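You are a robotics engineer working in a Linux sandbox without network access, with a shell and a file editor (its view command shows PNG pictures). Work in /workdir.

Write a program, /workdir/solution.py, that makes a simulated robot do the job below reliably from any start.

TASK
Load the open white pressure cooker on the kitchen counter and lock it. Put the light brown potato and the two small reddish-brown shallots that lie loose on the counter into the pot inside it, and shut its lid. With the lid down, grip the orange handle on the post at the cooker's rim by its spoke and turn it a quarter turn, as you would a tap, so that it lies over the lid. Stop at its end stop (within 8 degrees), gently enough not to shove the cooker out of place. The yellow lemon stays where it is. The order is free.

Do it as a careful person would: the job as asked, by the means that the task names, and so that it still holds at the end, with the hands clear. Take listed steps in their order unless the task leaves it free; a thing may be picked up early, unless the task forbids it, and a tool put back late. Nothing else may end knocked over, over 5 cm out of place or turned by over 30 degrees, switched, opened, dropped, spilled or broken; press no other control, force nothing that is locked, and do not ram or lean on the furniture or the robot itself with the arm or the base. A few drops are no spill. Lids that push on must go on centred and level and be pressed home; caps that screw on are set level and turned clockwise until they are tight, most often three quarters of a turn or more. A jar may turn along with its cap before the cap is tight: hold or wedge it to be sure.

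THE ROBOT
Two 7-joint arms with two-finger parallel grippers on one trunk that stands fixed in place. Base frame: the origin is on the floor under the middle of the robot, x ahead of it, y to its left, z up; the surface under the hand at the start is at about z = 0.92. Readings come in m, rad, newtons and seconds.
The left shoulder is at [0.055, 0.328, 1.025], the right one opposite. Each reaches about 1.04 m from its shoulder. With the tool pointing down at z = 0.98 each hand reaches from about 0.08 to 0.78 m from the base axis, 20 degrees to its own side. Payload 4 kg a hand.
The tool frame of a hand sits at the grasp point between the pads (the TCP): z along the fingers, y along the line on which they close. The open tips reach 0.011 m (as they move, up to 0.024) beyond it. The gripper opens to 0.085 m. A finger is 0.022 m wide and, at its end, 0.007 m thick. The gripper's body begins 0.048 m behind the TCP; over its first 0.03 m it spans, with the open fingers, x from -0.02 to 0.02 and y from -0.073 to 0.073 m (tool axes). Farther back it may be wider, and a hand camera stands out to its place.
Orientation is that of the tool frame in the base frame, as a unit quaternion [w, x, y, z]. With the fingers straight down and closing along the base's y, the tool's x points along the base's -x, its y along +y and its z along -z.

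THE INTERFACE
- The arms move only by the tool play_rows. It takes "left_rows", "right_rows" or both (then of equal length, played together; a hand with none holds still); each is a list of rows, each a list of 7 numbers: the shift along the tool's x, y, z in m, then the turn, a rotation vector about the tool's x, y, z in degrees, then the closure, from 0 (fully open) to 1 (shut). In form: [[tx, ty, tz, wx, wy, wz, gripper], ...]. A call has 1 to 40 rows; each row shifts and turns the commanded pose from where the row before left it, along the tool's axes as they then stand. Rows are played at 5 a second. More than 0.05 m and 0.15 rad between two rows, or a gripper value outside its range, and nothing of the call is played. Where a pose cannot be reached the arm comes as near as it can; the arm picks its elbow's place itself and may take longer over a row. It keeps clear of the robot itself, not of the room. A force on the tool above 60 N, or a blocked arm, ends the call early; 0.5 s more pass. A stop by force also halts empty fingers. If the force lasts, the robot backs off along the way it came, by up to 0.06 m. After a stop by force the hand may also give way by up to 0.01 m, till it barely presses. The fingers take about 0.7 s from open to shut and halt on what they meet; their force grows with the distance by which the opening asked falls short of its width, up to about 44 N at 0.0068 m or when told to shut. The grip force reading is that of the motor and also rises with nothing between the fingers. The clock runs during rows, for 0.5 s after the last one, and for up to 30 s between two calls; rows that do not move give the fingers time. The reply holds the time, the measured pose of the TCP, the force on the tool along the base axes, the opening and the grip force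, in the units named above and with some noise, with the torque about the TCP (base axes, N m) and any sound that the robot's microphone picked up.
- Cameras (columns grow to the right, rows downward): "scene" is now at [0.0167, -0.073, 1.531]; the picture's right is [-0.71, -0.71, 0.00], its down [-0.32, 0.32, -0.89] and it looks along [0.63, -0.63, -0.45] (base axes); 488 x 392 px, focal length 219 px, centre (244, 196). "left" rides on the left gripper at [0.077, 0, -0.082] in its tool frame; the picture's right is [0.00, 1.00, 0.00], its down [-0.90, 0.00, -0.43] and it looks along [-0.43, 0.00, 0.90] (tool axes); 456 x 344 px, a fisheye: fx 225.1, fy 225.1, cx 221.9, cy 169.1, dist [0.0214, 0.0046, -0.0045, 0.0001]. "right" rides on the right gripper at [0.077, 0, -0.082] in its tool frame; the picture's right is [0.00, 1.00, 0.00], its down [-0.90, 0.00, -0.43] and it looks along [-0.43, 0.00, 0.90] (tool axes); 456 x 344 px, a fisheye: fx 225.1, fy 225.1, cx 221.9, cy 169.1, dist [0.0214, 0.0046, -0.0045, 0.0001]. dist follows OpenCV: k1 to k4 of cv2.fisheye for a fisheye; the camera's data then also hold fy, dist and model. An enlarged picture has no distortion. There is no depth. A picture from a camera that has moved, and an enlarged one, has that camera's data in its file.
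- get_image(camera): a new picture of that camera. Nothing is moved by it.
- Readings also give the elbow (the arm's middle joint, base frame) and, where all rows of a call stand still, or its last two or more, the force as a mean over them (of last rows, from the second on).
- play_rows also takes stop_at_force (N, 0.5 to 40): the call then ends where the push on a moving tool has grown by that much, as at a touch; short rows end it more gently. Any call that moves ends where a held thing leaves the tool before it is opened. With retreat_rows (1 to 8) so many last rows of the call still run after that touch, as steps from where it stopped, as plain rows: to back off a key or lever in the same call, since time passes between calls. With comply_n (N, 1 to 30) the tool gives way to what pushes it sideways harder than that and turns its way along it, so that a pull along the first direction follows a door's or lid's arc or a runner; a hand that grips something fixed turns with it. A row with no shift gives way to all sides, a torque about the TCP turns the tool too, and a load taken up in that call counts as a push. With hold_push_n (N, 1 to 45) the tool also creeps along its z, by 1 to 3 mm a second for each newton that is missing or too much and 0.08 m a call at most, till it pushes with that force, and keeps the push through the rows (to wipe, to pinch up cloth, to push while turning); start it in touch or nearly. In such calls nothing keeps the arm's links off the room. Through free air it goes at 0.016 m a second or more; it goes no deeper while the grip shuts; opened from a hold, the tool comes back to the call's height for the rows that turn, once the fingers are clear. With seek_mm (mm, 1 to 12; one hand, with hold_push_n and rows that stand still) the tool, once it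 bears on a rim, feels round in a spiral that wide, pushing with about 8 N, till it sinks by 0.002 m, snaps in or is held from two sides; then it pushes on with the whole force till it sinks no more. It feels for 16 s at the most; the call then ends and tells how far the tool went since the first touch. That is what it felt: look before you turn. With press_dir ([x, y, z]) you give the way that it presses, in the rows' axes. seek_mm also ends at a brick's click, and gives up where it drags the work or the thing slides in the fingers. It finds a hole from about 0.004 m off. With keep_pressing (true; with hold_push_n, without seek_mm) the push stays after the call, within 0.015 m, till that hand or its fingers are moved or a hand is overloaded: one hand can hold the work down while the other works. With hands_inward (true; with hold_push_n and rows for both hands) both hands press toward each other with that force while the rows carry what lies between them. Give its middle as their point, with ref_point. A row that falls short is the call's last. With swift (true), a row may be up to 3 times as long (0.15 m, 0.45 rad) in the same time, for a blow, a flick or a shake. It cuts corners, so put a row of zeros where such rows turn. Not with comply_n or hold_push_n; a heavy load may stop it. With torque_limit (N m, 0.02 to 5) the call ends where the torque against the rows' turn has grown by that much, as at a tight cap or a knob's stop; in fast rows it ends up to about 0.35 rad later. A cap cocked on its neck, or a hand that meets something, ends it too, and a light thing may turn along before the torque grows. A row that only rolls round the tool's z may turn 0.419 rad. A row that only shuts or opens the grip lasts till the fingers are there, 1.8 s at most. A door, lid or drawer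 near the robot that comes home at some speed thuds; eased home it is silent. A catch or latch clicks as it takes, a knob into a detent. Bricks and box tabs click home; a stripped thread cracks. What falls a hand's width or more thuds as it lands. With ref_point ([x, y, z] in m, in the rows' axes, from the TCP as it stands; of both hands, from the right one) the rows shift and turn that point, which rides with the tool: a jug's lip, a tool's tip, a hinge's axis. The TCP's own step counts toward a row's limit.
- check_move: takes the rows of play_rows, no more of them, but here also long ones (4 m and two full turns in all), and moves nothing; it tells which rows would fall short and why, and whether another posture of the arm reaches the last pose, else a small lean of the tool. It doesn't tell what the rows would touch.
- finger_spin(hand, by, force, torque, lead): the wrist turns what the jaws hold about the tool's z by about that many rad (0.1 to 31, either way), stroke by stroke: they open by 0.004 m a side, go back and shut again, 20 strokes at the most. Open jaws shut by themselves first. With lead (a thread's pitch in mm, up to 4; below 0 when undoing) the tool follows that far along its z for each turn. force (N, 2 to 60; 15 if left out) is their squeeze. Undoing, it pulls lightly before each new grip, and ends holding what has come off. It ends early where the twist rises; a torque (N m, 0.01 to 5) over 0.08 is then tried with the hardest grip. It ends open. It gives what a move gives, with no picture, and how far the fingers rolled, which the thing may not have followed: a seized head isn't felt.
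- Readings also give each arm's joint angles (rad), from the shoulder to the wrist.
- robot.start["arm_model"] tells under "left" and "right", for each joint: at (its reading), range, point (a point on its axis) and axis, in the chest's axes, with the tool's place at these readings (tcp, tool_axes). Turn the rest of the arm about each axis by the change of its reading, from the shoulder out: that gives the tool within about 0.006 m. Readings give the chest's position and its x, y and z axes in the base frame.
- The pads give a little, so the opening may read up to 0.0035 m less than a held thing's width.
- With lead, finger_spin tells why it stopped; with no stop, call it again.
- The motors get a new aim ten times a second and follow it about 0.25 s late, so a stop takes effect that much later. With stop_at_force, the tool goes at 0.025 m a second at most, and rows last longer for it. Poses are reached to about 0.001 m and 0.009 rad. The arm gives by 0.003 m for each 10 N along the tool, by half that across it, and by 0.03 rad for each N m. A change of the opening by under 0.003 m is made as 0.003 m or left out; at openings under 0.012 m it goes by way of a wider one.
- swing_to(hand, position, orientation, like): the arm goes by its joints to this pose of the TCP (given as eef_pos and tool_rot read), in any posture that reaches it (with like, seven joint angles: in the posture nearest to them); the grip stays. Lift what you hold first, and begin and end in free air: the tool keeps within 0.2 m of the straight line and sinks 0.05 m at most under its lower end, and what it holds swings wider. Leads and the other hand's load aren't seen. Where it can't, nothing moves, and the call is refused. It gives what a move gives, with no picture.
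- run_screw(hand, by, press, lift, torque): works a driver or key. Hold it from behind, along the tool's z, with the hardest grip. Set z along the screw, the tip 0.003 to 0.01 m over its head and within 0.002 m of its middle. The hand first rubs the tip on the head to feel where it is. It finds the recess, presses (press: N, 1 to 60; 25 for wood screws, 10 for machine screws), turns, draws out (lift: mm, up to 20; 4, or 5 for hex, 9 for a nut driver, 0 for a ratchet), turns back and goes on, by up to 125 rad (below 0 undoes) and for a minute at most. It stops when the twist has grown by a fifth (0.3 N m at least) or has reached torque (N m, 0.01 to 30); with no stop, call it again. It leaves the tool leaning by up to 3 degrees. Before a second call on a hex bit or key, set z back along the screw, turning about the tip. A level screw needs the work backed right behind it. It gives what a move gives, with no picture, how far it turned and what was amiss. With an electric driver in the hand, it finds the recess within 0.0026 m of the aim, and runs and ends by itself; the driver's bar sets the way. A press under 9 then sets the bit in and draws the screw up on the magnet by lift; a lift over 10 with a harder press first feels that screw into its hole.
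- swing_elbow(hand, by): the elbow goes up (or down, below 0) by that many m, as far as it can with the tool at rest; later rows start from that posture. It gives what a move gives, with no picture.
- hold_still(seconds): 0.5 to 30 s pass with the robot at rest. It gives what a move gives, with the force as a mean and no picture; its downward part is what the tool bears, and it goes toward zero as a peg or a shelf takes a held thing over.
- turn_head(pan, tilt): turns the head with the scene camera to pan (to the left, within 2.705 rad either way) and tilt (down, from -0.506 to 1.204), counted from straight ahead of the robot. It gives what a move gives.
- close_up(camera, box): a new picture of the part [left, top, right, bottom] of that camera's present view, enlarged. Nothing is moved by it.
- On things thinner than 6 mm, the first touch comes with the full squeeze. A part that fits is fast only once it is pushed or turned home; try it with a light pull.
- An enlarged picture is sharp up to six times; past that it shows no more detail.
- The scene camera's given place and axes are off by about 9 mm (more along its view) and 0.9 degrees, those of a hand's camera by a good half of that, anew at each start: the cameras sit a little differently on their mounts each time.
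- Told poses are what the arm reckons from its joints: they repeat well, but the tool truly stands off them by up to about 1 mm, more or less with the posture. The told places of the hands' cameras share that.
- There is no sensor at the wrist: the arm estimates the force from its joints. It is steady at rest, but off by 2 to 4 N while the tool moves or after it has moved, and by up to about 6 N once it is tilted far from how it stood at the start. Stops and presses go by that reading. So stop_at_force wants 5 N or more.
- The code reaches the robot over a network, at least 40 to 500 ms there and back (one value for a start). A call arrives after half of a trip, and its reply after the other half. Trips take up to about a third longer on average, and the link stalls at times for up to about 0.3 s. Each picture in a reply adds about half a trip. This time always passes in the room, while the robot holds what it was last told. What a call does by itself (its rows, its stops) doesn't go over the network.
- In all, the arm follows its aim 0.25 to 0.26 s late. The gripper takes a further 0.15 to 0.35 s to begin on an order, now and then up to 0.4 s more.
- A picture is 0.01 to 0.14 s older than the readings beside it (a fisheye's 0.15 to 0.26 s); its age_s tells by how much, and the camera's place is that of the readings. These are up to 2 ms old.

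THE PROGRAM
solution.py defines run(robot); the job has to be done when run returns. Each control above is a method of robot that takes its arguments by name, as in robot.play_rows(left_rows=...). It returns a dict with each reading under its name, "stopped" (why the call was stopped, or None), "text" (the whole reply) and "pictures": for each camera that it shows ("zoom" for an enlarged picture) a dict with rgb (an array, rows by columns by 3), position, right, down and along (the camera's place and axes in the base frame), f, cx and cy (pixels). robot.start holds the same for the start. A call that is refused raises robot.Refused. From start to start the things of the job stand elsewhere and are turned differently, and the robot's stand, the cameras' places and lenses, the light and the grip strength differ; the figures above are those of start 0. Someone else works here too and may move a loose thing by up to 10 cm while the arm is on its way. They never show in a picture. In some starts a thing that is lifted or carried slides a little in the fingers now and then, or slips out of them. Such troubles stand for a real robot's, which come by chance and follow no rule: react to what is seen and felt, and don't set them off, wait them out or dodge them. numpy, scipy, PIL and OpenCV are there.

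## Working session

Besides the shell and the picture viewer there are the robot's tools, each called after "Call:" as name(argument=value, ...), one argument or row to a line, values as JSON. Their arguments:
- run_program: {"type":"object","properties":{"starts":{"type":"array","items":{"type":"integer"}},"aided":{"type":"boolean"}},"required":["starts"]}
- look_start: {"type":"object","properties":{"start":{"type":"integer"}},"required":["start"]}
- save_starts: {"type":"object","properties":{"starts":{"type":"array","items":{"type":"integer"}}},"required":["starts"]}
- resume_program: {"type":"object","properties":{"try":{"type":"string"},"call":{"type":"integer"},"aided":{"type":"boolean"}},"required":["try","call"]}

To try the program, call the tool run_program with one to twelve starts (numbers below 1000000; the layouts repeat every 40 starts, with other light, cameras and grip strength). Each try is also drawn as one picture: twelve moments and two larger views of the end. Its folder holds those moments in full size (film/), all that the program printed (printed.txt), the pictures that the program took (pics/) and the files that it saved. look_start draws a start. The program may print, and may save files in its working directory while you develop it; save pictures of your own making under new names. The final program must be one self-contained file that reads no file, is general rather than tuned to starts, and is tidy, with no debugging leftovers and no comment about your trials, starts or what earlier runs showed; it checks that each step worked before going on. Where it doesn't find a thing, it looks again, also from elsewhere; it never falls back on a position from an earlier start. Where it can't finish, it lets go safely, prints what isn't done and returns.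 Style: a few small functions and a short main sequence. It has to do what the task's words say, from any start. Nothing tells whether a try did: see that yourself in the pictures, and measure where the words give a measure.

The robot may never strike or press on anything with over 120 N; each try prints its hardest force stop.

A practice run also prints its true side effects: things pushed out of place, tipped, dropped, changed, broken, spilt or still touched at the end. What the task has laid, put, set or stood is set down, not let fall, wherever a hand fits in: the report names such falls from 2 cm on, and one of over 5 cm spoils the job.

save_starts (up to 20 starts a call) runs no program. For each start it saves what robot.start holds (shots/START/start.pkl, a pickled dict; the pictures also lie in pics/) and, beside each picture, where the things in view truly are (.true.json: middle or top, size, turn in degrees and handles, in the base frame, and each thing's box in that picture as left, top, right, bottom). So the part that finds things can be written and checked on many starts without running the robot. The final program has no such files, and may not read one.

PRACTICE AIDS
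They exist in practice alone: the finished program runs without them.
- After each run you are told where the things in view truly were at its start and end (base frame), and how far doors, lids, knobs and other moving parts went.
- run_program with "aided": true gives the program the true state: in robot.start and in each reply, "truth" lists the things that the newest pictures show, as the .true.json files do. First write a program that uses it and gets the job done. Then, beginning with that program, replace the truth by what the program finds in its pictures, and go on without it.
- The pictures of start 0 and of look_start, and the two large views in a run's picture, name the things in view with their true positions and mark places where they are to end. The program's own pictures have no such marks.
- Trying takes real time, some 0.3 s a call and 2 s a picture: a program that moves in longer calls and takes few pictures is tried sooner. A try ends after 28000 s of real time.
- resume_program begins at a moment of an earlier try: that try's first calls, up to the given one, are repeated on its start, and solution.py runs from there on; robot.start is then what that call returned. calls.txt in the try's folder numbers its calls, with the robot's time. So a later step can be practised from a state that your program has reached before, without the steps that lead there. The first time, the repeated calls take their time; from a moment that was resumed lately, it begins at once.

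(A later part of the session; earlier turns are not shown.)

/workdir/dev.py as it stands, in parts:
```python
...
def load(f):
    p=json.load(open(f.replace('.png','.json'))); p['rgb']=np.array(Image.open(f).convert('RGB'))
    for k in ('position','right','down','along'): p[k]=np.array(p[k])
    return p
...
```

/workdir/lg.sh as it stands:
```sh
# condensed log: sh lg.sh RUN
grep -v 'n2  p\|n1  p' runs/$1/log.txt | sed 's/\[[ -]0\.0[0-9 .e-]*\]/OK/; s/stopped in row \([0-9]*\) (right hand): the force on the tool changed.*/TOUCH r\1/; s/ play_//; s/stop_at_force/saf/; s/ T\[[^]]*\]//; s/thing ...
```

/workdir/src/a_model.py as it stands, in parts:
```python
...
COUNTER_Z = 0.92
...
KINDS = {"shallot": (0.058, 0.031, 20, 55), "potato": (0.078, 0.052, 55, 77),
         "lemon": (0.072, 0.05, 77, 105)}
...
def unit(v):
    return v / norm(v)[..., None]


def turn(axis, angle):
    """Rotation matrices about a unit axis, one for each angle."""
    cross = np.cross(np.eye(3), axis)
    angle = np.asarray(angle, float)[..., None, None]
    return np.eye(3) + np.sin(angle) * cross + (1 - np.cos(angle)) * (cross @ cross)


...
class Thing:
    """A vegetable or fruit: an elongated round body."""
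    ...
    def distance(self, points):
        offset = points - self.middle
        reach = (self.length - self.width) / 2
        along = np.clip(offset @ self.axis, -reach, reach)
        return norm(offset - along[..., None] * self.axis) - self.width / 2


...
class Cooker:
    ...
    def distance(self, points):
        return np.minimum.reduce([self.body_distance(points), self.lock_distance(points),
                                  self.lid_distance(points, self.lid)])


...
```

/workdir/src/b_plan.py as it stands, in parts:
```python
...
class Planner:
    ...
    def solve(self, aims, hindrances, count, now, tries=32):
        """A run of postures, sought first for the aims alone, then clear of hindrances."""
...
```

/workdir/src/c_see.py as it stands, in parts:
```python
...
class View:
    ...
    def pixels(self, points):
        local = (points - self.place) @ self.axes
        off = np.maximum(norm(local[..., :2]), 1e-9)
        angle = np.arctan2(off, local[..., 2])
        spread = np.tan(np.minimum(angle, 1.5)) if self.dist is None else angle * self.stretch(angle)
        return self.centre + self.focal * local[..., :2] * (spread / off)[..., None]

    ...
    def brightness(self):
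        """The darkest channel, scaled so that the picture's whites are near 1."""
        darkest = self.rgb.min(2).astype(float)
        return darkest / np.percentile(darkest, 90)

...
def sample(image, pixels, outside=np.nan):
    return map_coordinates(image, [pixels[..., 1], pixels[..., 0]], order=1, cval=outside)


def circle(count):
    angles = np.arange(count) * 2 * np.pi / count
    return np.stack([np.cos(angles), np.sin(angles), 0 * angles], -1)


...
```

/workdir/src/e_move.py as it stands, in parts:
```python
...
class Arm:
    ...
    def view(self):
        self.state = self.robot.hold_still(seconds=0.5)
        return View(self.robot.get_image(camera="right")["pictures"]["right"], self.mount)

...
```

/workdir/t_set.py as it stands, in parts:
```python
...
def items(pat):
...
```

```bash
cd /workdir && cat src/c_see.py src/b_plan.py; cat src/z_dev.py src/z_t1.py; cat /tmp/d.py | head -50; ls runs; nproc
```

```text
# ---------------------------------------------------------------- seeing

class View:
    """A picture with its camera; mount corrects the told place (3) and axes (3) of the camera."""

    def __init__(self, picture, mount):
        self.picture, self.rgb = picture, picture["rgb"]
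        told = np.array([picture["right"], picture["down"], picture["along"]]).T
        self.place = picture["position"] + told @ mount[:3]
        self.axes = told @ Rotation.from_rotvec(mount[3:]).as_matrix()
        self.focal, self.centre = picture["f"], np.array([picture["cx"], picture["cy"]])
        self.dist = picture.get("dist")

    def stretch(self, angle):
        """Distance from the picture's centre, in focal lengths, per radian off the axis."""
        return np.polyval([*self.dist[::-1], 1], angle ** 2)

    def pixels(self, points):
        local = (points - self.place) @ self.axes
        off = np.maximum(norm(local[..., :2]), 1e-9)
        angle = np.arctan2(off, local[..., 2])
        spread = np.tan(np.minimum(angle, 1.5)) if self.dist is None else angle * self.stretch(angle)
        return self.centre + self.focal * local[..., :2] * (spread / off)[..., None]

    def rays(self, pixels):
        flat = (pixels - self.centre) / self.focal
        spread = np.maximum(norm(flat), 1e-9)
        angle = np.arctan(spread) if self.dist is None else spread / self.stretch(spread)
        sideways = flat * (np.sin(angle) / spread)[..., None]
        return np.concatenate([sideways, np.cos(angle)[..., None]], -1) @ self.axes.T

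    def on_level(self, pixels, height):
        rays = self.rays(pixels)
        return self.place + rays * ((height - self.place[2]) / np.minimum(rays[..., 2:], -1e-3))

    def brightness(self):
        """The darkest channel, scaled so that the picture's whites are near 1."""
        darkest = self.rgb.min(2).astype(float)
        return darkest / np.percentile(darkest, 90)

    def hue(self):
        """Hue (0 red, 90 yellow) and strength of colour, relative to the picture's pale parts."""
        rgb = self.rgb + 8.0
        darkest = rgb.min(2)
        low, high = np.percentile(darkest, [75, 95])
        logs = np.log(rgb / np.median(rgb[(darkest >= low) & (darkest <= high)], 0))
        red, yellow = logs[..., 0] - logs[..., 1], logs[..., 1] - logs[..., 2]
        return np.degrees(np.arctan2(yellow, red)), np.hypot(red, yellow) * (rgb[..., 0] > 45)

    def orangeness(self):
        red, green, blue = np.moveaxis(self.rgb.astype(float), -1, 0)
        return np.minimum((red - blue) / 0.62, (red - green) / 0.25) / (red + 15)


def sample(image, pixels, outside=np.nan):
    return map_coordinates(image, [pixels[..., 1], pixels[..., 0]], order=1, cval=outside)


def circle(count):
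    angles = np.arange(count) * 2 * np.pi / count
    return np.stack([np.cos(angles), np.sin(angles), 0 * angles], -1)


def spoke_points(cooker, lock):
    """Points along the spoke, for one or several angles of the lock."""
    post, axes = cooker.lock_frame(lock)
    along = SPOKE_MIDDLE + np.outer(np.linspace(-0.9, 0.9, 9), SPOKE_HALF * X)
    return post + along @ np.swapaxes(axes, -1, -2)


def spot_cooker(view):
    """The cooker as a dark disc in a white ring with an orange spoke beside it, or None."""
    cell, height = 0.004, COUNTER_Z + MOUTH_HEIGHT
    xs, ys = np.meshgrid(np.arange(0, 1.3, cell), np.arange(-1.2, 0.8, cell))
    level = np.stack([xs, ys, np.full_like(xs, height)], -1)
    bright = np.clip(sample(view.brightness(), view.pixels(level), 0.45), 0.25, 0.65)
    radius = np.hypot(*np.mgrid[-40:41, -40:41]) * cell
    inner, outer = (cv2.filter2D(bright, -1, ring / ring.sum()) for ring in
                    [(radius > 0.08) & (radius < 0.121), (radius > 0.131) & (radius < 0.147)])
    contrast = (outer - inner) / 0.4
    if contrast.max() < 0.6:
        return None
    foot = level.reshape(-1, 3)[contrast.argmax()] - MOUTH_HEIGHT * Z
    choices = [Cooker(foot, yaw) for yaw in np.radians(np.arange(-180, 180))]
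    spokes = view.pixels(np.array([spoke_points(choice, 0.0) for choice in choices]))
    scores = sample(np.minimum(view.orangeness(), 1.2), spokes, 0).mean(1)
    return choices[scores.argmax()] if scores.max() > 0.85 else None


def mouth_edge(view, cooker, span):
    """Pixels of the dark-to-white edge within span (m) of where the mouth is expected."""
    radii = MOUTH_RADIUS + np.linspace(-span, span, 41)
    pixels = view.pixels(cooker.foot + MOUTH_HEIGHT * Z + circle(72)[:, None] * radii[:, None])
    edge = []
    for line, values in zip(pixels, sample(view.brightness(), pixels)):
        dark, white = values[:8].mean(), np.sort(values[20:])[-4]
        if np.isfinite(values).all() and dark < 0.25 and white > 0.6:
            level = (dark + white) / 2
            i = 8 + np.argmax(values[8:] > level)
            share = np.clip((level - values[i - 1]) / (values[i] - values[i - 1] + 1e-9), 0, 1)
            edge.append(line[i - 1] + share * (line[i] - line[i - 1]))
    return np.reshape(edge, (-1, 2))


def spoke_patch(view, cooker):
    """Pixels of the orange patch at the lock."""
    count, labels = cv2.connectedComponents((view.orangeness() > 0.85).astype(np.uint8))
    expected = view.pixels(spoke_points(cooker, cooker.lock + np.linspace(-0.3, 0.3, 5)))
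    hits = map_coordinates(labels, [expected[..., 1].ravel(), expected[..., 0].ravel()], order=0)
    if not hits.any():
        return np.zeros((0, 2))
    return np.argwhere(labels == np.bincount(hits[hits > 0]).argmax())[:, ::-1]


def outline_errors(view, cooker, edge, patch):
    """Misfit (mm) of the mouth's edge and of the spoke's outline."""
    offsets = view.on_level(edge, cooker.foot[2] + MOUTH_HEIGHT) - cooker.foot
    errors = [norm(offsets[:, :2]) - MOUTH_RADIUS]
    if len(patch) > 30:
        post, axes = cooker.lock_frame(cooker.lock)
        signs = np.mgrid[-1:2:2, -1:2:2, -1:2:2].reshape(3, -1).T
        corners = view.pixels(post + (SPOKE_MIDDLE + signs * (SPOKE_HALF - 0.003)) @ axes.T)
        ways = circle(16)[:, :2].T
        beyond = (patch @ ways).max(0) + 0.4 - (corners @ ways).max(0)
        errors.append(beyond * norm(post - view.place) / view.focal - 0.003)
    return 1000 * np.concatenate(errors)


def fit_cooker(pictures, cooker, mount, freedom, mount_freedom=0.0):
    """Adjust the cooker, and the camera's mount if free, to pictures.

    freedom holds how far x, y, z, yaw and the lock's angle may be off. Also returns
    how many points of the outline fit.
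    """
    scales = np.r_[freedom, mount_freedom * np.repeat([0.004, 0.007], 3)]

    def adjusted(shift):
        d = shift * scales
        return Cooker(cooker.foot + d[:3], cooker.yaw + d[3], cooker.lid, cooker.lock + d[4]), mount + d[5:]

    def errors(shift):
        guess, guess_mount = adjusted(shift)
        return np.concatenate([0.5 * shift] + [outline_errors(View(picture, guess_mount), guess, *marks)
                                               for picture, marks in zip(pictures, found)])

    shift = np.zeros(len(scales))
    for span in (0.02, 0.012, 0.007):
        guess, guess_mount = adjusted(shift)
        views = [View(picture, guess_mount) for picture in pictures]
        found = [(mouth_edge(view, guess, span)[:None if cooker.lid else 0], spoke_patch(view, guess))
                 for view in views]
        fit = least_squares(errors, shift, loss="cauchy", f_scale=span * 60)
        shift = fit.x
    return *adjusted(shift), np.sum(np.abs(fit.fun[len(scales):]) < 1.5)


def lid_angle(view, cooker):
    """The angle at which the lid's dark band and white edge show best, and their contrast."""
    angles = np.radians(np.arange(-4, 90, 0.25))
    hinge, axes = cooker.lid_frame(angles)
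    outward = circle(72) @ np.swapaxes(axes, -1, -2)
    rim = (hinge + axes @ LID_MIDDLE)[:, None] + (LID_RADIUS - 0.001) * outward
    facing = shortfall(-np.sum(outward * unit(view.place - rim), -1), -0.3)
    bright = np.clip(view.brightness(), 0.2, 0.7)
    white, dark = (sum(sample(bright, view.pixels(rim + rise * axes[:, None, :, 2]), 0.45)
                       for rise in rises) for rises in [(-0.001, 0.005), (-0.005, -0.011)])
    contrast = np.sum(facing * (white - dark), 1) / (facing.sum(1) + 0.5)
    return angles[contrast.argmax()], contrast.max()


def between(postures, steps):
    """The postures (..., n, 7) with further ones set evenly into each gap."""
    count = postures.shape[-2]
    places = np.linspace(0, count - 1, (count - 1) * steps + 1)
    return shortfall(np.abs(places[:, None] - np.arange(count)), 1) @ postures


def in_tool(point, tcp, axes):
    return np.einsum("...ij,...i->...j", axes, point - tcp)


def with_load(hand, load):
    """The hand's balls together with those of a held thing (given in the tool frame)."""
    if load is None:
        return hand
    centres, radii = load.balls()
    return np.vstack([hand[0], centres]), np.r_[hand[1], radii]


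class Planner:
    """Finds postures and routes that are in reach and clear of what has been seen."""

    def __init__(self, start):
        self.arm = ArmModel(start)
        self.random = np.random.default_rng(0)
        self.cooker = None
        self.things = []

    def gaps(self, postures, hand):
        """Free distance round each ball: to the trunk, the counter and all that is on it."""
        centres, radii = self.arm.balls(postures, hand)
        gaps = [norm(centres[..., :2]) - TRUNK_RADIUS, centres[..., 2] - COUNTER_Z]
        gaps += [thing.distance(centres) for thing in self.things]
        if self.cooker is not None:
            gaps.append(self.cooker.distance(centres))
        return np.minimum.reduce(gaps) - radii

    def solve(self, aims, hindrances, count, now, tries=32):
        """A run of postures, sought first for the aims alone, then clear of hindrances."""
        def free_terms(postures):
            tcp, axes, _ = self.arm.forward(postures)
            return [*aims(tcp, axes), *self.arm.strain(postures),
                    0.1 * (postures[:, 0] - now), 0.4 * np.diff(postures, axis=1)]

        def terms(postures):
            return free_terms(postures) + hindrances(postures)

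        guesses = now + self.random.normal(0, 1, (tries, 7)) * [.8, .6, 1.5, .5, 1.5, 1, 2]
        guesses[0] = now
        guesses = np.clip(guesses, self.arm.low + 0.3, self.arm.high - 0.3)
        guesses = minimise(free_terms, np.repeat(guesses[:, None], count, 1), 14)
        return minimise(terms, guesses, 60)[0]

    def route(self, now, goal, hand):
        """Corner postures of a free way from now to the goal."""
        ends = self.gaps(np.array([now, goal]), hand)
        wanted = np.minimum(ends.min(0), 0.06)

        def corners(vias):
            return np.concatenate([np.broadcast_to(now, vias[:, :1].shape), vias,
                                   np.broadcast_to(goal, vias[:, :1].shape)], 1)

        def terms(vias):
            path = between(corners(vias), 6)
            return [60 * shortfall(self.gaps(path, hand), wanted), *self.arm.strain(vias),
                    3 * np.diff(self.arm.forward(path)[0], axis=1), 0.3 * np.diff(path, axis=1)]

        def is_free(postures, share):
            least = np.minimum(share * wanted, wanted) - 0.002
            return (self.gaps(between(postures, 24), hand) > least).all()

        if is_free(np.array([now, goal]), 0.9):
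            return np.array([now, goal])
        straight = between(np.array([now, goal]), 3)[1:3]
        for spread in (0.3, 0.7, 1.2, 1.2):
            guesses = straight + self.random.normal(0, spread, (8, 2, 7))
            for way in corners(minimise(terms, guesses, 30)):
                if is_free(way, 0.55):
                    return way
        raise Trouble("no free way for the arm")

    def view(self, now, eye, target, side=None):
        """A posture with the camera near eye that looks at target; side sets the tool's y."""
        def aims(tcp, axes):
            camera = tcp + axes @ CAMERA_PLACE
            roll = [] if side is None else [0.7 * (axes[..., 1] - side)]
            return [12 * (camera - eye), 10 * (axes @ CAMERA_AIM - unit(target - camera)), *roll]

        def hindrances(postures):
            return [60 * shortfall(self.gaps(postures, hand_balls(FULL_OPENING)), 0.06)]

        return self.solve(aims, hindrances, 1, now)[0]

    def grasp(self, now, thing):
        """Hovering, gripping and lifting postures for a thing, with the jaws across its length."""
        hand = hand_balls(thing.jaw_opening)
        tips = np.vstack([hand[0][:4], hand_balls(thing.width)[0][:4]])
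        others = [other for other in self.things if other is not thing]

        def aims(tcp, axes):
            jaw, along = axes[:, 1, :, 1], axes[:, 1, :, 2]
            tip_heights = tcp[:, 1, 2:] + axes[:, 1, 2] @ tips.T - 0.004 - COUNTER_Z
            return [(in_tool(thing.middle, tcp[:, 1], axes[:, 1]) - 0.003 * Z) * [200, 400, 70],
                    3 * jaw @ thing.axis, 4 * jaw @ Z, 0.6 * (along + Z),
                    60 * (tcp[:, 1] - tcp[:, 0] - 0.11 * along), 10 * (axes[:, 1] - axes[:, 0]),
                    (tcp[:, 2] - tcp[:, 1] - 0.06 * Z) * [8, 8, 30], 2 * (axes[:, 2] - axes[:, 1]),
                    800 * shortfall(tip_heights, 0.003)]

        def hindrances(postures):
            centres, radii = self.arm.balls(between(postures, 2), hand)
            return [150 * shortfall(centres[..., 6:, 2] - radii[6:] - COUNTER_Z, 0.015),
                    100 * shortfall(self.cooker.distance(centres) - radii, 0.02),
                    *[100 * shortfall(other.distance(centres) - radii, 0.008) for other in others]]

        return self.solve(aims, hindrances, 3, now, tries=40)

    def stow(self, now, load, contents):
        """Postures from above the rim down to a free place on the pot's floor.

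        Small things go to the side, to leave the middle for the large one.
        """
        hand = with_load(hand_balls(load.width + 0.02), load)
        heights = [MOUTH_HEIGHT + 0.07, MOUTH_HEIGHT - 0.01, POT_FLOOR + 0.08,
                   POT_FLOOR + load.width / 2]
        aside = 0.065 if load.kind == "shallot" else 0.0

        def aims(tcp, axes):
            middle = tcp + axes @ load.middle - self.cooker.foot
            off_centre = norm(middle[..., :2])
            return [(middle[..., 2] - heights) * [30, 30, 30, 100],
                    100 * shortfall(-off_centre[:, 1:], -0.065), 25 * shortfall(off_centre[:, -1], aside),
                    0.7 * (axes[:, -1, :, 2] + Z), 0.7 * axes[:, -1, 2] @ load.axis,
                    4 * np.diff(tcp, axis=1), 6 * np.diff(tcp[:, 2:, :2], axis=1)]

        def hindrances(postures):
            centres, radii = self.arm.balls(between(postures, 2), hand)
            return [70 * shortfall(self.cooker.distance(centres) - radii, 0.02),
                    *[60 * shortfall(thing.distance(centres[:, -2:]) - radii, 0.008)
                      for thing in contents]]

        return self.solve(aims, hindrances, 4, now, tries=24)

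    def lid_sweep(self, now):
        """Postures that reach for the bar of the lid's handle, carry it down and leave it."""
        angles = self.cooker.lid * np.array([1, 1, 0.5, 0, 0])
        hinge, frames = self.cooker.lid_frame(angles)
        depth = np.array([0.07, 0.006, 0.006, 0.006, 0.07])[:, None] * Z
        hand = hand_balls(0.045)

        def aims(tcp, axes):
            grip = np.swapaxes(frames, -1, -2) @ axes
            return [200 * (in_tool(hinge + frames @ LID_BAR, tcp, axes) - depth),
                    15 * grip[..., 1, 1], 15 * np.diff(grip, axis=1),
                    0.5 * (grip[..., 2] + Z), 6 * shortfall(-np.abs(grip[..., 1, 2]), -0.8)]

        def hindrances(postures):
            centres, radii = self.arm.balls(postures, hand)
            lid = np.stack([self.cooker.lid_distance(centres[:, i], angle, with_handle=False)
                            for i, angle in enumerate(angles)], 1)
            rest = np.minimum(self.cooker.body_distance(centres), self.cooker.lock_distance(centres))
            return [100 * shortfall(lid - radii, 0.01), 60 * shortfall(rest - radii, 0.04)]

        return self.solve(aims, hindrances, 5, now, tries=24)

    def lock_sweep(self, now):
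        """Postures that come down on the spoke, turn it to its stop and leave it."""
        angles = self.cooker.lock + (LOCKED - self.cooker.lock) * np.array([0, 0, 0.5, 1, 1])
        post, frames = self.cooker.lock_frame(angles)
        depth = np.array([0.07, 0.019, 0.019, 0.019, 0.07])[:, None] * Z
        hand = hand_balls(0.045)

        def aims(tcp, axes):
            grip = np.swapaxes(frames, -1, -2) @ axes
            return [200 * (in_tool(post + frames @ SPOKE_HOLD, tcp, axes) - depth),
                    15 * grip[..., 0, 1], 4 * grip[..., 2, 1], 2 * (grip[..., 2] + Z),
                    15 * np.diff(grip, axis=1)]

        def hindrances(postures):
            return [60 * shortfall(self.gaps(postures, hand)[..., 8:], 0.02)]

        return self.solve(aims, hindrances, 5, now, tries=24)


import functools, time
LOG = open('log.txt', 'w', buffering=1)
def log(*a): print(*a, file=LOG)
def show(x):
    if isinstance(x, Thing): return f"{x.kind[:3]}({x.middle[0]:.3f},{x.middle[1]:.3f},{np.degrees(np.arctan2(x.axis[1], x.axis[0])):.0f};{x.score:.2f})"
    if isinstance(x, Cooker): return f"C({x.foot[0]:.4f},{x.foot[1]:.4f},{x.foot[2]:.4f},yaw {np.degrees(x.yaw):.2f},lid {np.degrees(x.lid):.2f},lock {np.degrees(x.lock):.2f})"
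    if isinstance(x, (list, tuple)): return ' '.join(map(show, x))
    return f"{x:.3f}" if isinstance(x, float) else str(x)
def traced(f):
    def g(*a, **k):
        r = f(*a, **k); log(f.__name__, '->', show(r)); return r
    return g
for _n in 'fit_cooker lid_angle things_on_counter things_in_pot pick take_hold spot_cooker'.split(): globals()[_n] = traced(globals()[_n])
_grasp = Planner.grasp
def grasp(self, now, t):
    Q = _grasp(self, now, t); tcp, ax, j = self.arm.forward(Q[1]); ce, ra = self.arm.balls(between(Q, 2), hand_balls(t.jaw_opening))
    log('grasp', show(t), 'yaw %.0f roll %.0f tilt %.0f' % tuple(np.degrees([np.arcsin(ax[:, 1] @ t.axis), np.arcsin(ax[2, 1]), np.arccos(-ax[2, 2])])), (in_tool(t.middle, tcp, ax) * 1000).round(), 'gap %.3f' % (self.cooker.distance(ce) - ra).min(), Q[1].round(2)); return Q
Planner.grasp = grasp
class Logged:
    def __init__(self, robot):
        self.robot, self.start, self.Refused, self.n = robot, robot.start, robot.Refused, 0
        np.set_printoptions(precision=4, suppress=True, linewidth=200)
    def __getattr__(self, name):
        def call(**kw):
            try: r = getattr(self.robot, name)(**kw); self.n += 1; self.last = r
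            except self.Refused as e:
                log('REFUSED', name, str(e)[:60], 'from', np.round(self.last['right_joint angles'], 2), 'to', np.round(kw.get('like', 0), 2)); raise
            snd = [l for l in r['text'].split('\n') if 'sound' in l or 'heard' in l]
            if name == 'play_rows' or r['stopped'] or snd:
                o = {k: v for k, v in kw.items() if k not in ('right_rows', 'ref_point', 'position', 'like', 'orientation', 'hand')}
                log(f"#{self.n} t{r['clock']:.0f} {name[:5]} n{len(kw.get('right_rows', []))} {o or ''} p{np.array(r['right_eef_pos'])} F{np.array(r['right_ft_force']).round()} T{np.array(r['right_torque']).round(1)} w{r['right_grip_width']:.4f}", (r['stopped'] or '')[:90], *snd)
            return r
        return call
_run = run
def run(robot): _run(Logged(robot))


def outlines(view, kind, places, height):
    """Outline points, relative to the middle, of a thing at each place (x, y, yaw)."""
    length, width = KINDS[kind][:2]
    middles = np.c_[places[:, :2], np.full(len(places), height)]
    axes = turn(Z, places[:, 2]) * [length / 2, width / 2, 0.46 * width]
    sight = unit(np.linalg.solve(axes, (middles - view.place)[..., None])[..., 0])
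    across = unit(np.cross(sight, [0.99, 0.1, 0.0]))
    basis = np.stack([across, np.cross(sight, across), sight], 1)
    return middles[:, None], circle(24) @ basis @ np.swapaxes(axes, -1, -2)


def outline_scores(view, likeness, kind, places, height):
    """How much more the colour shows inside the outline than just outside, at each place."""
    middles, outline = outlines(view, kind, places, height)
    weights = {0.4: 0.2, 0.75: 0.4, 0.92: 0.4, 1.08: -0.35, 1.2: -0.35, 1.45: -0.3}
    return sum(weight * sample(likeness, view.pixels(middles + scale * outline), 0).mean(1)
               for scale, weight in weights.items())


def find_things(view, level, region):
    """Things that lie at a level; region tells which points (n, 3) may be their middles."""
    hue, strength = view.hue()
    pale = ((strength < 0.15) & (view.brightness() > 0.4)).astype(float)
    grid = np.mgrid[-0.1:1.3:0.007, -1.1:0.6:0.007].reshape(2, -1).T
    nudges = np.mgrid[-2:3, -2:3, -2:3].reshape(3, -1).T * [0.003, 0.003, 0.15]
    found = []
    for kind, (length, width, low, high) in KINDS.items():
        height = level + 0.46 * width
        likeness = np.clip((strength - 0.1) / 0.1, 0, 1) * (hue > low) * (hue < high)
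        likeness = cv2.morphologyEx(likeness, cv2.MORPH_CLOSE, np.ones((3, 3)))
        middles = np.c_[grid, np.full(len(grid), height)]
        middles = middles[sample(cv2.blur(likeness, (7, 7)), view.pixels(middles), 0) > 0.4]
        middles = middles[region(middles)]
        places = np.c_[np.repeat(middles[:, :2], 6, 0), np.tile(np.arange(6) * np.pi / 6, len(middles))]
        scores = outline_scores(view, likeness, kind, places, height)
        while len(places) and scores.max() > 0.35:
            best = places[scores.argmax()]
            for scale in (1, 0.5, 0.25):
                near = best + scale * nudges
                near_scores = outline_scores(view, likeness, kind, near, height)
                best = near[near_scores.argmax()]
            thing = Thing(kind, np.r_[best[:2], height], turn(Z, best[2]) @ X, near_scores.max())
            middle, outline = outlines(view, kind, best[None], height)
            thing.share = sample(pale, view.pixels(middle + 1.5 * outline), 0).mean()
            if thing.score > 0.45 and thing.share > 0.2:
                found.append(thing)
            apart = thing.distance(np.c_[places[:, :2], np.full(len(places), height)]) > 0.4 * width
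            places, scores = places[apart], scores[apart]
002_start1
004_start0
005_start0
006_start0
007_start0
008_start0
008_start2
009_start13
009_start29
009_start31
009_start35
009_start7
009_start8
010_start0
011_start0
012_start0
013_start0
014_start13
014_start2
014_start31
014_start4
015_start1
015_start2
016_start2
016_start29
016_start31
016_start37
017_start37
018_start37
019_start43
019_start54
019_start59
019_start62
019_start64
019_start75
2
```

```bash
cd /workdir && export OMP_NUM_THREADS=1 OPENBLAS_NUM_THREADS=1; sh lg.sh 019_start54 | head -60; ls runs/019_start54/pics/*.png | xargs -n1 basename | tr '\n' ' '; cat mont.py; cat tr.py; cat dev.py | head -40
```

```text
spot_cooker -> C(0.5520,-0.7080,0.9200,yaw 45.00,lid 0.00,lock 0.00)
fit_cooker -> C(0.5664,-0.7073,0.9203,yaw 45.27,lid 60.00,lock 0.00) [0.0053 0.0018 0.0065 0.0015 0.004  0.0054] 319
lid_angle -> 1.130 0.690
counter -> sha(0.494,-0.284,161;0.92) pot(0.770,-0.309,30;0.79) lem(0.688,-0.223,129;0.90)
counter -> sha(0.497,-0.283,148;0.90) sha(0.621,-0.129,124;0.65) pot(0.773,-0.306,24;0.93) lem(0.690,-0.224,133;0.89)
grasp sha(0.497,-0.283,148;0.90) yaw -0 roll -0 tilt 0 [-0.  0. 11.] gap 0.190 [ 2.62 -0.53  2.27  1.71  0.45  1.12 -1.04]
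counter -> sha(0.496,-0.284,154;0.89) sha(0.404,-0.280,122;0.78) sha(0.618,-0.131,129;0.73) lem(0.685,-0.221,129;0.90)
#46 t86 n8 {'saf': 8} p[ 0.4973 -0.2841  0.9459] F[ 2. -1.  3.] w0.0653 
#48 t90 n6  p[ 0.4951 -0.2835  1.0054] F[ 0. -1. -2.] w0.0304 
pick -> True
fit_cooker -> C(0.5669,-0.7064,0.9203,yaw 45.27,lid 64.75,lock 0.00) [0.0053 0.0018 0.0065 0.0015 0.004  0.0054] 43
#54 t111 n14 {'saf': 12} p[ 0.5245 -0.7276  1.0285] F[1. 1. 0.] w0.0304 
#55 t114 n5 {'saf': 6} p[ 0.5194 -0.7278  0.9889] F[1. 1. 2.] w0.0304 TOUCH r5
#57 t120 n24  p[ 0.5497 -0.7074  1.212 ] F[-0.  2. -1.] w0.0489 
fit_cooker -> C(0.5664,-0.7063,0.9203,yaw 45.27,lid 64.75,lock 0.00) [0.0053 0.0018 0.0065 0.0015 0.004  0.0054] 67
things_in_pot -> sha(0.520,-0.743,9;0.86)
grasp sha(0.404,-0.280,122;0.78) yaw -1 roll 0 tilt 0 [-0.  0. 11.] gap 0.102 [ 2.27 -0.8   1.48  1.99  0.82  1.34 -2.06]
counter -> sha(0.617,-0.133,152;0.65)
pick -> False
grasp sha(0.617,-0.133,152;0.65) yaw 0 roll -0 tilt 2 [-0. -0. 11.] gap 0.338 [ 0.57  0.75  0.46  1.11 -0.3   1.32 -0.64]
counter -> sha(0.476,-0.209,122;0.65) lem(0.688,-0.224,131;0.95)
pick -> False
grasp sha(0.476,-0.209,122;0.65) yaw -0 roll 0 tilt 0 [-0.  0. 11.] gap 0.251 [ 0.63  0.41  0.49  1.72 -0.22  1.06 -1.08]
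counter -> sha(0.619,-0.131,141;0.68) lem(0.684,-0.222,118;0.93)
pick -> False
grasp sha(0.619,-0.131,141;0.68) yaw 0 roll -0 tilt 0 [ 0. -0. 11.] gap 0.300 [ 0.33  0.75 -0.01  1.06  0.01  1.32 -1.02]
counter -> sha(0.621,-0.129,122;0.66) lem(0.685,-0.222,118;0.84)
#83 t185 n8 {'saf': 8} p[ 0.6207 -0.1293  0.9449] F[3. 1. 1.] w0.0655 
#85 t188 n7  p[ 0.6188 -0.1298  1.0057] F[ 2.  1. -2.] w0.0307 
pick -> True
fit_cooker -> C(0.5646,-0.7074,0.9203,yaw 45.27,lid 64.75,lock 0.00) [0.0053 0.0018 0.0065 0.0015 0.004  0.0054] 33
#91 t209 n14 {'saf': 12} p[ 0.6128 -0.7314  1.0286] F[-0.  2.  1.] w0.0307 
#92 t212 n5 {'saf': 6} p[ 0.6129 -0.7322  0.9864] F[0. 0. 2.] w0.0307 TOUCH r5
#94 t219 n25  p[ 0.6213 -0.7209  1.2127] F[1. 2. 1.] w0.0484 
fit_cooker -> C(0.5660,-0.7072,0.9203,yaw 45.27,lid 64.75,lock 0.00) [0.0053 0.0018 0.0065 0.0015 0.004  0.0054] 70
things_in_pot -> sha(0.520,-0.744,2;0.94) sha(0.619,-0.732,148;0.98)
grasp pot(0.773,-0.306,24;0.93) yaw -0 roll 0 tilt 14 [0. 0. 3.] gap 0.175 OK
counter -> pot(0.775,-0.308,24;0.98) lem(0.689,-0.223,129;0.88)
#108 t252 n8 {'saf': 8} p[ 0.7747 -0.3078  0.9473] F[0. 2. 1.] w0.0853 
#110 t256 n6  p[ 0.771  -0.3084  1.0062] F[ 2.  1. -0.] w0.0533 
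pick -> True
fit_cooker -> C(0.5666,-0.7075,0.9203,yaw 45.27,lid 64.75,lock 0.00) [0.0053 0.0018 0.0065 0.0015 0.004  0.0054] 45
#116 t275 n14 {'saf': 12} p[ 0.5624 -0.6977  1.0248] F[ 2.  2. -1.] w0.0533 
#117 t278 n5 {'saf': 6} p[ 0.5598 -0.694   0.9874] F[1. 1. 0.] w0.0528 TOUCH r5
#119 t286 n25  p[ 0.5726 -0.6945  1.2047] F[ 1.  0. -3.] w0.0707 
fit_cooker -> C(0.5663,-0.7072,0.9203,yaw 45.27,lid 64.75,lock 0.00) [0.0053 0.0018 0.0065 0.0015 0.004  0.0054] 70
things_in_pot -> sha(0.520,-0.744,2;0.94) sha(0.620,-0.732,148;0.97) pot(0.561,-0.689,114;0.97)
#129 t308 n5 {'saf': 8} p[ 0.476  -0.7911  1.4244] F[-1.  5.  1.] w0.0447 
take_hold -> True
#131 t317 n36  p[ 0.6304 -0.6362  1.2474] F[ 4. -0.  2.] w0.0140 
#132 t324 n34 {'saf': 14} p[ 0.6354 -0.6313  1.2276] F[-1.  1.  9.] w0.0140 
#134 t328 n5  p[ 0.621  -0.5679  1.2521] F[1. 4. 1.] w0.0455 
lid_angle -> -0.009 0.525
fit_cooker -> C(0.5656,-0.7074,0.9203,yaw 45.33,lid 0.00,lock 0.00) [0.0053 0.0018 0.0065 0.0015 0.004  0.0054] 16
#151 t362 n4 {'saf': 8} p[ 0.4093 -0.6165  1.2103] F[-0.  2.  2.] w0.0455 
take_hold -> True
#153 t369 n26  p[ 0.4631 -0.6279  1.2107] F[ 3. -3. -0.] w0.0213 
#154 t375 n27 {'torque_limit': 1.7} p[ 0.4742 -0.6191  1.2112] F[-3. -2. -0.] w0.0231 
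#156 t378 n5  p[ 0.4619 -0.6166  1.2789] F[ 1.  2. -1.] w0.0452 
fit_cooker -> C(0.5681,-0.7071,0.9203,yaw 45.33,lid 0.00,lock 90.45) [0.0053 0.0018 0.0065 0.0015 0.004  0.0054] 16
000_left.png 000_right.png 000_scene.png 005_right.png 009_right.png 010_zoom.png 017_right.png 018_zoom.png 021_right.png 022_zoom.png 029_right.png 030_zoom.png 037_right.png 038_zoom.png 044_right.png 049_right.png 056_right.png 068_right.png 077_right.png 078_zoom.png 086_right.png 093_right.png 098_right.png 103_right.png 114_right.png 125_right.png 126_zoom.png 133_right.png 144_right.png 152_right.png 153_zoom.png 170_right.png 171_zoom.png 181_right.png 182_zoom.png 192_right.png 193_zoom.png 198_right.png import sys,glob
from PIL import Image, ImageDraw
def mont(files,out,cols=4,scale=1.0):
    ims=[Image.open(f).convert('RGB') for f in files]
    ims=[i.resize((int(i.width*scale),int(i.height*scale)),Image.LANCZOS) for i in ims]
    w=max(i.width for i in ims); h=max(i.height for i in ims)
    im=Image.new('RGB',(w*min(cols,len(ims)),h*((len(ims)+cols-1)//cols)))
    for k,(i,f) in enumerate(zip(ims,files)):
        ImageDraw.Draw(i).text((3,3),'/'.join(f.split('/')[-3::2]),fill=(255,0,0)); im.paste(i,((k%cols)*w,(k//cols)*h))
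    im.save(out)
if __name__=='__main__':
    mont(sys.argv[3:],'/workdir/view/m.png',int(sys.argv[1]),float(sys.argv[2]))
import json,pickle,numpy as np
def truth(s):
    T=[]
    for c in ['scene','right','left']:
        for x in json.load(open(f'/workdir/shots/{s}/pics/000_{c}.true.json'))['things']:
            if not any(y['name']==x['name'] and y['centre']==x['centre'] for y in T): T.append(x)
    return T
def start(s): return pickle.load(open(f'/workdir/shots/{s}/start.pkl','rb'))
import json,numpy as np,cv2
from PIL import Image
from kin import *
def load(f):
    p=json.load(open(f.replace('.png','.json'))); p['rgb']=np.array(Image.open(f).convert('RGB'))
    for k in ('position','right','down','along'): p[k]=np.array(p[k])
    return p
def onplane(pic,uv,n,d):
    r=rays(pic,uv); n=np.array(n,float); t=(d-pic['position']@n)/(r@n); return pic['position']+r*t[:,None]
```

```bash
cd /workdir && P=runs/019_start54/pics; python3 mont.py 3 1.0 $P/044_right.png $P/049_right.png $P/056_right.png $P/086_right.png $P/093_right.png $P/103_right.png
```

```text
(no output)
```

View /workdir/view/m.png

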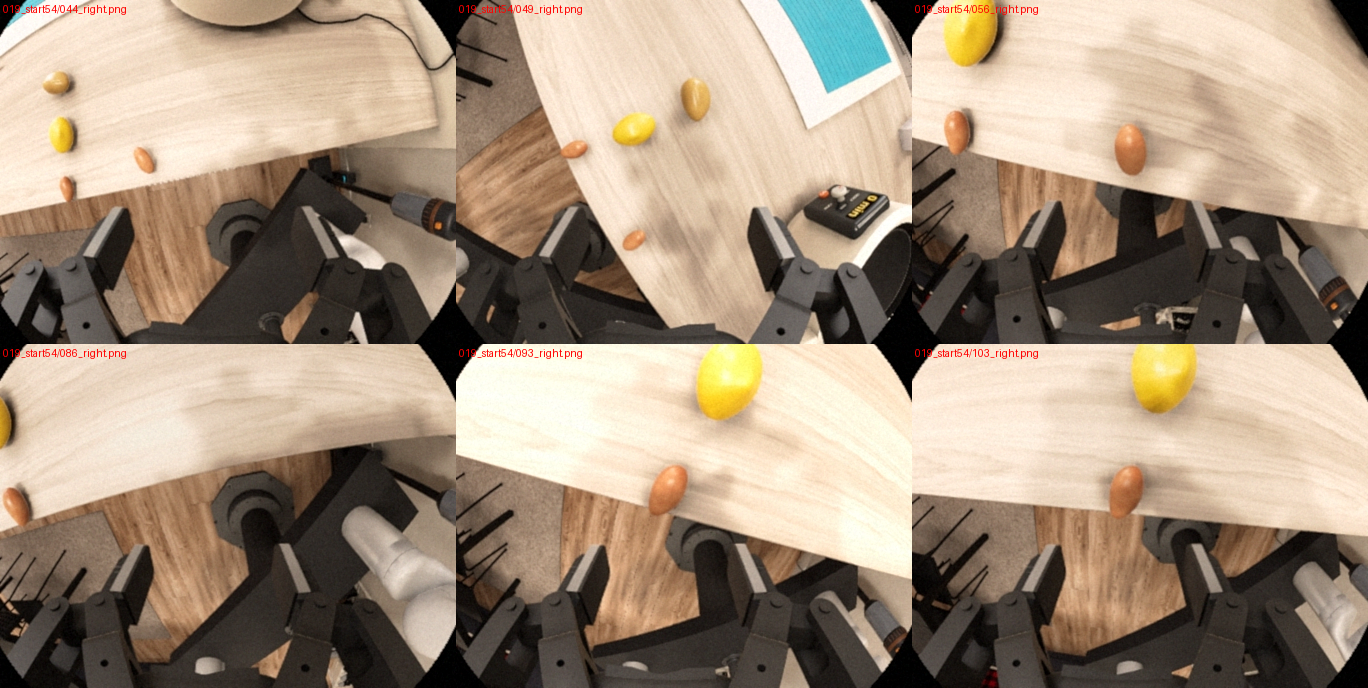

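```bash
cd /workdir && export OMP_NUM_THREADS=1 OPENBLAS_NUM_THREADS=1; cat > /tmp/d2.py <<'EOF'


def outlines(view, kind, places, height):
    """Outline points, relative to the middle, of a thing at each place (x, y, yaw)."""
    length, width = KINDS[kind][:2]
    middles = np.c_[places[:, :2], np.full(len(places), height)]
    axes = turn(Z, places[:, 2]) * [length / 2, width / 2, 0.46 * width]
    sight = unit(np.linalg.solve(axes, (middles - view.place)[..., None])[..., 0])
    across = unit(np.cross(sight, [0.99, 0.1, 0.0]))
    basis = np.stack([across, np.cross(sight, across), sight], 1)
    return middles[:, None], circle(24) @ basis @ np.swapaxes(axes, -1, -2)

MODE=os.environ.get('M','a')
def outline_scores(view, likeness, kind, places, height):
    """How much more the colour shows inside the outline than just outside, at each place."""
    middles, outline = outlines(view, kind, places, height)
    S=lambda scale: sample(likeness, view.pixels(middles + scale * outline), 0)
    if MODE in 'ab':
        weights = {0.4: 0.2, 0.75: 0.4, 0.92: 0.4, 1.08: -0.35, 1.2: -0.35, 1.45: -0.3}
        return sum(weight * S(scale).mean(1) for scale, weight in weights.items())
    if MODE=='c':
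        return sum(np.clip((S(a)-S(b))/0.18,-1,1).mean(1) for a,b in [(0.4,1.45),(0.75,1.2),(0.92,1.08)])/3
    if MODE=='d':
        return sum(np.tanh((S(a)-S(b))/0.18).mean(1) for a,b in [(0.4,1.45),(0.75,1.2),(0.92,1.08)])/3


def find_things(view, level, region):
    """Things that lie at a level; region tells which points (n, 3) may be their middles."""
    hue, strength = view.hue()
    pale = ((strength < 0.15) & (view.brightness() > 0.4)).astype(float)
    grid = np.mgrid[-0.1:1.3:0.007, -1.1:0.6:0.007].reshape(2, -1).T
    nudges = np.mgrid[-2:3, -2:3, -2:3].reshape(3, -1).T * [0.003, 0.003, 0.15]
    found = []
    for kind, (length, width, low, high) in KINDS.items():
        height = level + 0.46 * width
        inhue=(hue > low) * (hue < high)
        likeness = {'a':np.clip((strength - 0.1) / 0.1, 0, 1),'b':np.clip((strength - 0.1) / 0.25, 0, 1),'c':strength,'d':strength}[MODE] * inhue
        likeness = cv2.morphologyEx(likeness, cv2.MORPH_CLOSE, np.ones((3, 3)))
        middles = np.c_[grid, np.full(len(grid), height)]
        middles = middles[sample(cv2.blur(likeness, (7, 7)), view.pixels(middles), 0) > (0.4 if MODE in 'ab' else 0.15)]
        middles = middles[region(middles)]
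        places = np.c_[np.repeat(middles[:, :2], 6, 0), np.tile(np.arange(6) * np.pi / 6, len(middles))]
        scores = outline_scores(view, likeness, kind, places, height)
        while len(places) and scores.max() > 0.35:
            best = places[scores.argmax()]
            for scale in (1, 0.5, 0.25):
                near = best + scale * nudges
                near_scores = outline_scores(view, likeness, kind, near, height)
                best = near[near_scores.argmax()]
            thing = Thing(kind, np.r_[best[:2], height], turn(Z, best[2]) @ X, near_scores.max())
            middle, outline = outlines(view, kind, best[None], height)
            thing.share = sample(pale, view.pixels(middle + 1.5 * outline), 0).mean()
            if thing.score > 0.4 and (thing.share > 0.2 or level>COUNTER_Z):
                found.append(thing)
            apart = thing.distance(np.c_[places[:, :2], np.full(len(places), height)]) > 0.4 * width
            places, scores = places[apart], scores[apart]
    return found
EOF
sed -n '/^def in_sight/,$p' src/d_things.py | (echo; echo; cat) >> /tmp/d2.py
cat > t_set2.py <<'EOF'
from t_set import *
if __name__=='__main__':
    R=sum(Pool(2).map(job,list(items(sys.argv[1] if len(sys.argv)>1 else '*'))),[])
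    pickle.dump(R,open('/tmp/R_%s.pkl'%os.environ.get('M','a'),'wb'))
    f=lambda r:'%s %s s%.2f p%.2f e%.0f y%.0f d%.2f'%r
    for k in KINDS:
        t=[r for r in R if r[1]==k and r[4]<25]; near=[r for r in t if r[6]<0.24]
        print(k,len(t),'score',np.percentile([r[2] for r in t],[0,2,5,50]).round(2),'near err',np.percentile([r[4] for r in near],[50,100]).round(1),'yaw',np.percentile([abs(r[5]) for r in near],[50,100]).round(),'all',np.percentile([r[4] for r in t],[50,95,100]).round(1),np.percentile([abs(r[5]) for r in t],[50,95,100]).round())
    print('false:',*[f(r) for r in sorted(R,key=lambda r:-r[2]) if r[4]>=25 and r[3]>0.45][:5],sep='\n  ')
    print('weak:',*[f(r) for r in sorted(R,key=lambda r:r[2]) if r[4]<25][:6],sep='\n  ')
EOF
for m in a b c d; do echo == $m; ( time M=$m D=/tmp/d2.py python3 t_set2.py ) 2>&1 | grep -v '^$\|user\|sys'; done
```

```text
== a
shallot 81 score [0.52 0.58 0.65 0.9 ] near err [1.8 3.7] yaw [2. 5.] all [ 2.   5.1 18. ] [ 3. 13. 63.]
potato 59 score [0.44 0.47 0.51 0.91] near err [ 3.3 11.5] yaw [ 8. 16.] all [ 5.2 11.8 24.6] [ 8. 30. 77.]
lemon 51 score [0.63 0.66 0.7  0.88] near err [2.5 3.7] yaw [4. 9.] all [ 2.6  9.7 16.9] [ 4. 36. 72.]
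false:
  019_start54/093_right.png shallot s0.65 p0.53 e76 y-33 d0.28
  016_start37/059_right.png potato s0.64 p0.71 e34 y-43 d0.41
  016_start2/094_right.png shallot s0.58 p0.52 e109 y30 d0.25
  016_start37/059_right.png shallot s0.53 p0.49 e141 y-59 d0.22
  019_start54/103_right.png shallot s0.53 p0.54 e100 y-67 d0.26
weak:
  014_start13/124_right.png potato s0.44 p0.42 e9 y-30 d0.58
  016_start37/091_right.png potato s0.46 p0.62 e25 y77 d0.26
  019_start54/005_right.png potato s0.49 p0.66 e8 y-65 d0.59
  014_start31/080_right.png potato s0.52 p0.53 e3 y4 d0.64
  019_start54/093_right.png shallot s0.52 p0.62 e4 y-3 d0.21
  019_start62/060_right.png shallot s0.55 p0.67 e18 y63 d0.31
real	0m22.395s
== b
shallot 80 score [0.55 0.62 0.65 0.81] near err [2.  5.1] yaw [2. 6.] all [2.3 5.  6. ] [ 3. 13. 23.]
potato 58 score [0.4  0.43 0.53 0.83] near err [ 3.6 11.8] yaw [10. 16.] all [ 5.  12.1 23.5] [10. 29. 88.]
lemon 51 score [0.4  0.62 0.68 0.9 ] near err [ 2.1 18.8] yaw [ 4. 23.] all [ 2.1 10.8 18.8] [ 4. 31. 41.]
false:
  016_start37/059_right.png potato s0.63 p0.71 e34 y-43 d0.40
  019_start54/103_right.png shallot s0.54 p0.54 e100 y-63 d0.26
  019_start54/103_right.png shallot s0.53 p0.67 e88 y-9 d0.24
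  019_start54/086_right.png shallot s0.51 p0.50 e85 y-14 d0.25
  019_start54/098_right.png shallot s0.50 p0.54 e89 y-3 d0.24
weak:
  016_start29/084_right.png lemon s0.40 p0.67 e19 y23 d0.21
  014_start31/080_right.png potato s0.40 p0.54 e2 y-4 d0.64
  016_start37/091_right.png potato s0.43 p0.58 e24 y88 d0.26
  014_start13/124_right.png potato s0.44 p0.42 e9 y-30 d0.58
  014_start31/170_right.png potato s0.55 p0.60 e1 y-4 d0.64
  019_start62/045_right.png shallot s0.55 p0.76 e5 y2 d0.45
real	0m15.718s
== c
shallot 81 score [0.72 0.85 0.87 0.97] near err [1.8 3.6] yaw [3. 7.] all [ 2.   4.6 14.3] [ 4. 12. 53.]
potato 59 score [0.41 0.54 0.66 0.97] near err [3.9 9.4] yaw [10. 17.] all [ 4.8 12.3 18.3] [10. 33. 70.]
lemon 53 score [0.54 0.74 0.77 1.  ] near err [ 2.5 13.3] yaw [ 9. 14.] all [ 2.9 10.7 15.6] [10. 33. 46.]
false:
  014_start13/124_right.png shallot s0.85 p0.60 e762 y58 d0.86
  019_start64/005_right.png shallot s0.83 p0.58 e744 y-89 d0.87
  014_start13/075_right.png shallot s0.80 p0.65 e767 y51 d0.87
  019_start62/005_right.png shallot s0.79 p0.60 e774 y-44 d0.87
  014_start4/005_right.png shallot s0.76 p0.49 e592 y-47 d0.88
weak:
  014_start13/187_right.png potato s0.41 p0.37 e9 y-64 d0.31
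  014_start13/124_right.png potato s0.53 p0.37 e12 y-70 d0.58
  016_start29/084_right.png lemon s0.54 p0.62 e13 y10 d0.21
  014_start31/080_right.png potato s0.60 p0.62 e15 y22 d0.65
  019_start54/005_right.png potato s0.67 p0.69 e4 y-65 d0.58
  019_start62/060_right.png shallot s0.72 p0.62 e14 y53 d0.31
real	0m23.001s
== d
shallot 81 score [0.68 0.77 0.79 0.89] near err [1.8 4.5] yaw [2. 9.] all [ 1.8  4.6 14.3] [ 4. 14. 53.]
potato 59 score [0.4  0.51 0.56 0.92] near err [3.4 9.4] yaw [10. 17.] all [ 5.  12.8 23. ] [ 9. 33. 84.]
lemon 53 score [0.54 0.73 0.76 0.99] near err [ 2.  13.8] yaw [ 8. 12.] all [ 2.4 10.3 15.5] [ 8. 32. 46.]
false:
  014_start13/124_right.png shallot s0.80 p0.60 e762 y58 d0.86
  019_start64/005_right.png shallot s0.80 p0.58 e744 y-89 d0.87
  014_start13/075_right.png shallot s0.76 p0.65 e767 y49 d0.87
  019_start62/005_right.png shallot s0.76 p0.58 e777 y-35 d0.87
  014_start4/005_right.png shallot s0.72 p0.47 e592 y-45 d0.88
weak:
  014_start13/187_right.png potato s0.40 p0.37 e9 y-64 d0.31
  014_start13/124_right.png potato s0.50 p0.34 e14 y-66 d0.58
  016_start37/091_right.png potato s0.53 p0.62 e23 y-84 d0.26
  016_start29/084_right.png lemon s0.54 p0.62 e14 y6 d0.21
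  014_start31/080_right.png potato s0.56 p0.57 e7 y2 d0.64
  019_start62/060_right.png shallot s0.68 p0.62 e14 y53 d0.31
real	0m20.595s
```

```bash
cd /workdir && python3 - <<'EOF'
import pickle,numpy as np
f=lambda r:'%s %s s%.2f p%.2f e%.0f y%.0f d%.2f'%r
for m in 'cd':
    R=[r for r in pickle.load(open(f'/tmp/R_{m}.pkl','rb')) if r[6]<0.6]
    print(m,'false:',*[f(r) for r in sorted(R,key=lambda r:-r[2]) if r[4]>=25 and r[3]>0.4][:12],sep='\n  ')
    print('weak:',*[f(r) for r in sorted(R,key=lambda r:r[2]) if r[4]<25 and r[1]=='shallot'][:6],sep='\n  ')
    print('lowshare:',*[f(r) for r in sorted(R,key=lambda r:r[3]) if r[4]<25 ][:6],sep='\n  ')
EOF
python3 mont.py 3 1.0 runs/016_start37/pics/059_right.png runs/016_start37/pics/091_right.png runs/016_start29/pics/084_right.png runs/014_start13/pics/187_right.png runs/019_start62/pics/060_right.png runs/014_start13/pics/124_right.png
```

```text
c
  false:
  016_start37/059_right.png potato s0.74 p0.71 e34 y-45 d0.41
  019_start54/093_right.png shallot s0.73 p0.50 e80 y-31 d0.28
  019_start54/103_right.png shallot s0.72 p0.58 e106 y-35 d0.26
  019_start62/186_right.png shallot s0.71 p0.43 e447 y40 d0.56
  016_start2/094_right.png shallot s0.69 p0.48 e166 y22 d0.28
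  019_start54/103_right.png shallot s0.69 p0.65 e89 y-9 d0.24
  019_start54/086_right.png shallot s0.64 p0.50 e85 y-14 d0.25
  014_start31/170_right.png shallot s0.64 p0.44 e121 y-73 d0.50
  016_start2/094_right.png shallot s0.63 p0.52 e109 y30 d0.25
  014_start31/170_right.png shallot s0.63 p0.48 e137 y-60 d0.54
  014_start31/126_right.png shallot s0.62 p0.49 e126 y-66 d0.54
  019_start59/046_right.png shallot s0.62 p0.42 e409 y89 d0.44
weak:
  019_start62/060_right.png shallot s0.72 p0.62 e14 y53 d0.31
  016_start31/051_right.png shallot s0.84 p1.00 e5 y17 d0.43
  019_start62/045_right.png shallot s0.85 p0.79 e5 y-3 d0.45
  014_start4/050_right.png shallot s0.87 p0.86 e1 y-6 d0.49
  019_start62/045_right.png shallot s0.89 p0.95 e1 y-7 d0.56
  014_start2/067_right.png shallot s0.89 p1.00 e7 y-12 d0.42
lowshare:
  014_start13/124_right.png potato s0.53 p0.37 e12 y-70 d0.58
  014_start13/187_right.png potato s0.41 p0.37 e9 y-64 d0.31
  014_start4/114_right.png lemon s1.00 p0.50 e15 y8 d0.31
  019_start54/086_right.png shallot s0.96 p0.52 e2 y21 d0.34
  019_start43/005_right.png lemon s0.77 p0.58 e16 y19 d0.57
  019_start43/056_right.png potato s0.89 p0.58 e8 y-29 d0.27
d
  false:
  016_start37/059_right.png potato s0.70 p0.71 e34 y-45 d0.41
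  019_start54/093_right.png shallot s0.65 p0.49 e78 y-29 d0.28
  019_start54/103_right.png shallot s0.65 p0.58 e106 y-35 d0.26
  019_start62/186_right.png shallot s0.62 p0.43 e447 y40 d0.56
  019_start54/103_right.png shallot s0.61 p0.65 e89 y-9 d0.24
  014_start31/170_right.png shallot s0.61 p0.44 e121 y-73 d0.50
  016_start2/094_right.png shallot s0.60 p0.50 e166 y22 d0.28
  014_start31/126_right.png shallot s0.60 p0.51 e111 y-73 d0.50
  019_start54/086_right.png shallot s0.58 p0.50 e85 y-14 d0.25
  014_start31/170_right.png shallot s0.58 p0.46 e138 y-58 d0.54
  014_start31/126_right.png shallot s0.58 p0.54 e121 y-62 d0.54
  014_start31/080_right.png shallot s0.56 p0.42 e121 y-71 d0.50
weak:
  019_start62/060_right.png shallot s0.68 p0.62 e14 y53 d0.31
  016_start31/051_right.png shallot s0.77 p1.00 e5 y17 d0.43
  019_start62/045_right.png shallot s0.77 p0.77 e4 y-3 d0.45
  014_start4/050_right.png shallot s0.78 p0.86 e1 y-6 d0.49
  019_start62/060_right.png shallot s0.80 p0.69 e5 y-9 d0.21
  019_start62/045_right.png shallot s0.81 p0.97 e1 y-7 d0.56
lowshare:
  014_start13/124_right.png potato s0.50 p0.34 e14 y-66 d0.58
  014_start13/187_right.png potato s0.40 p0.37 e9 y-64 d0.31
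  019_start54/086_right.png shallot s0.89 p0.52 e2 y21 d0.34
  014_start4/114_right.png lemon s1.00 p0.54 e14 y12 d0.31
  019_start43/056_right.png potato s0.85 p0.58 e8 y-29 d0.27
  016_start31/093_right.png lemon s1.00 p0.59 e3 y12 d0.28
```

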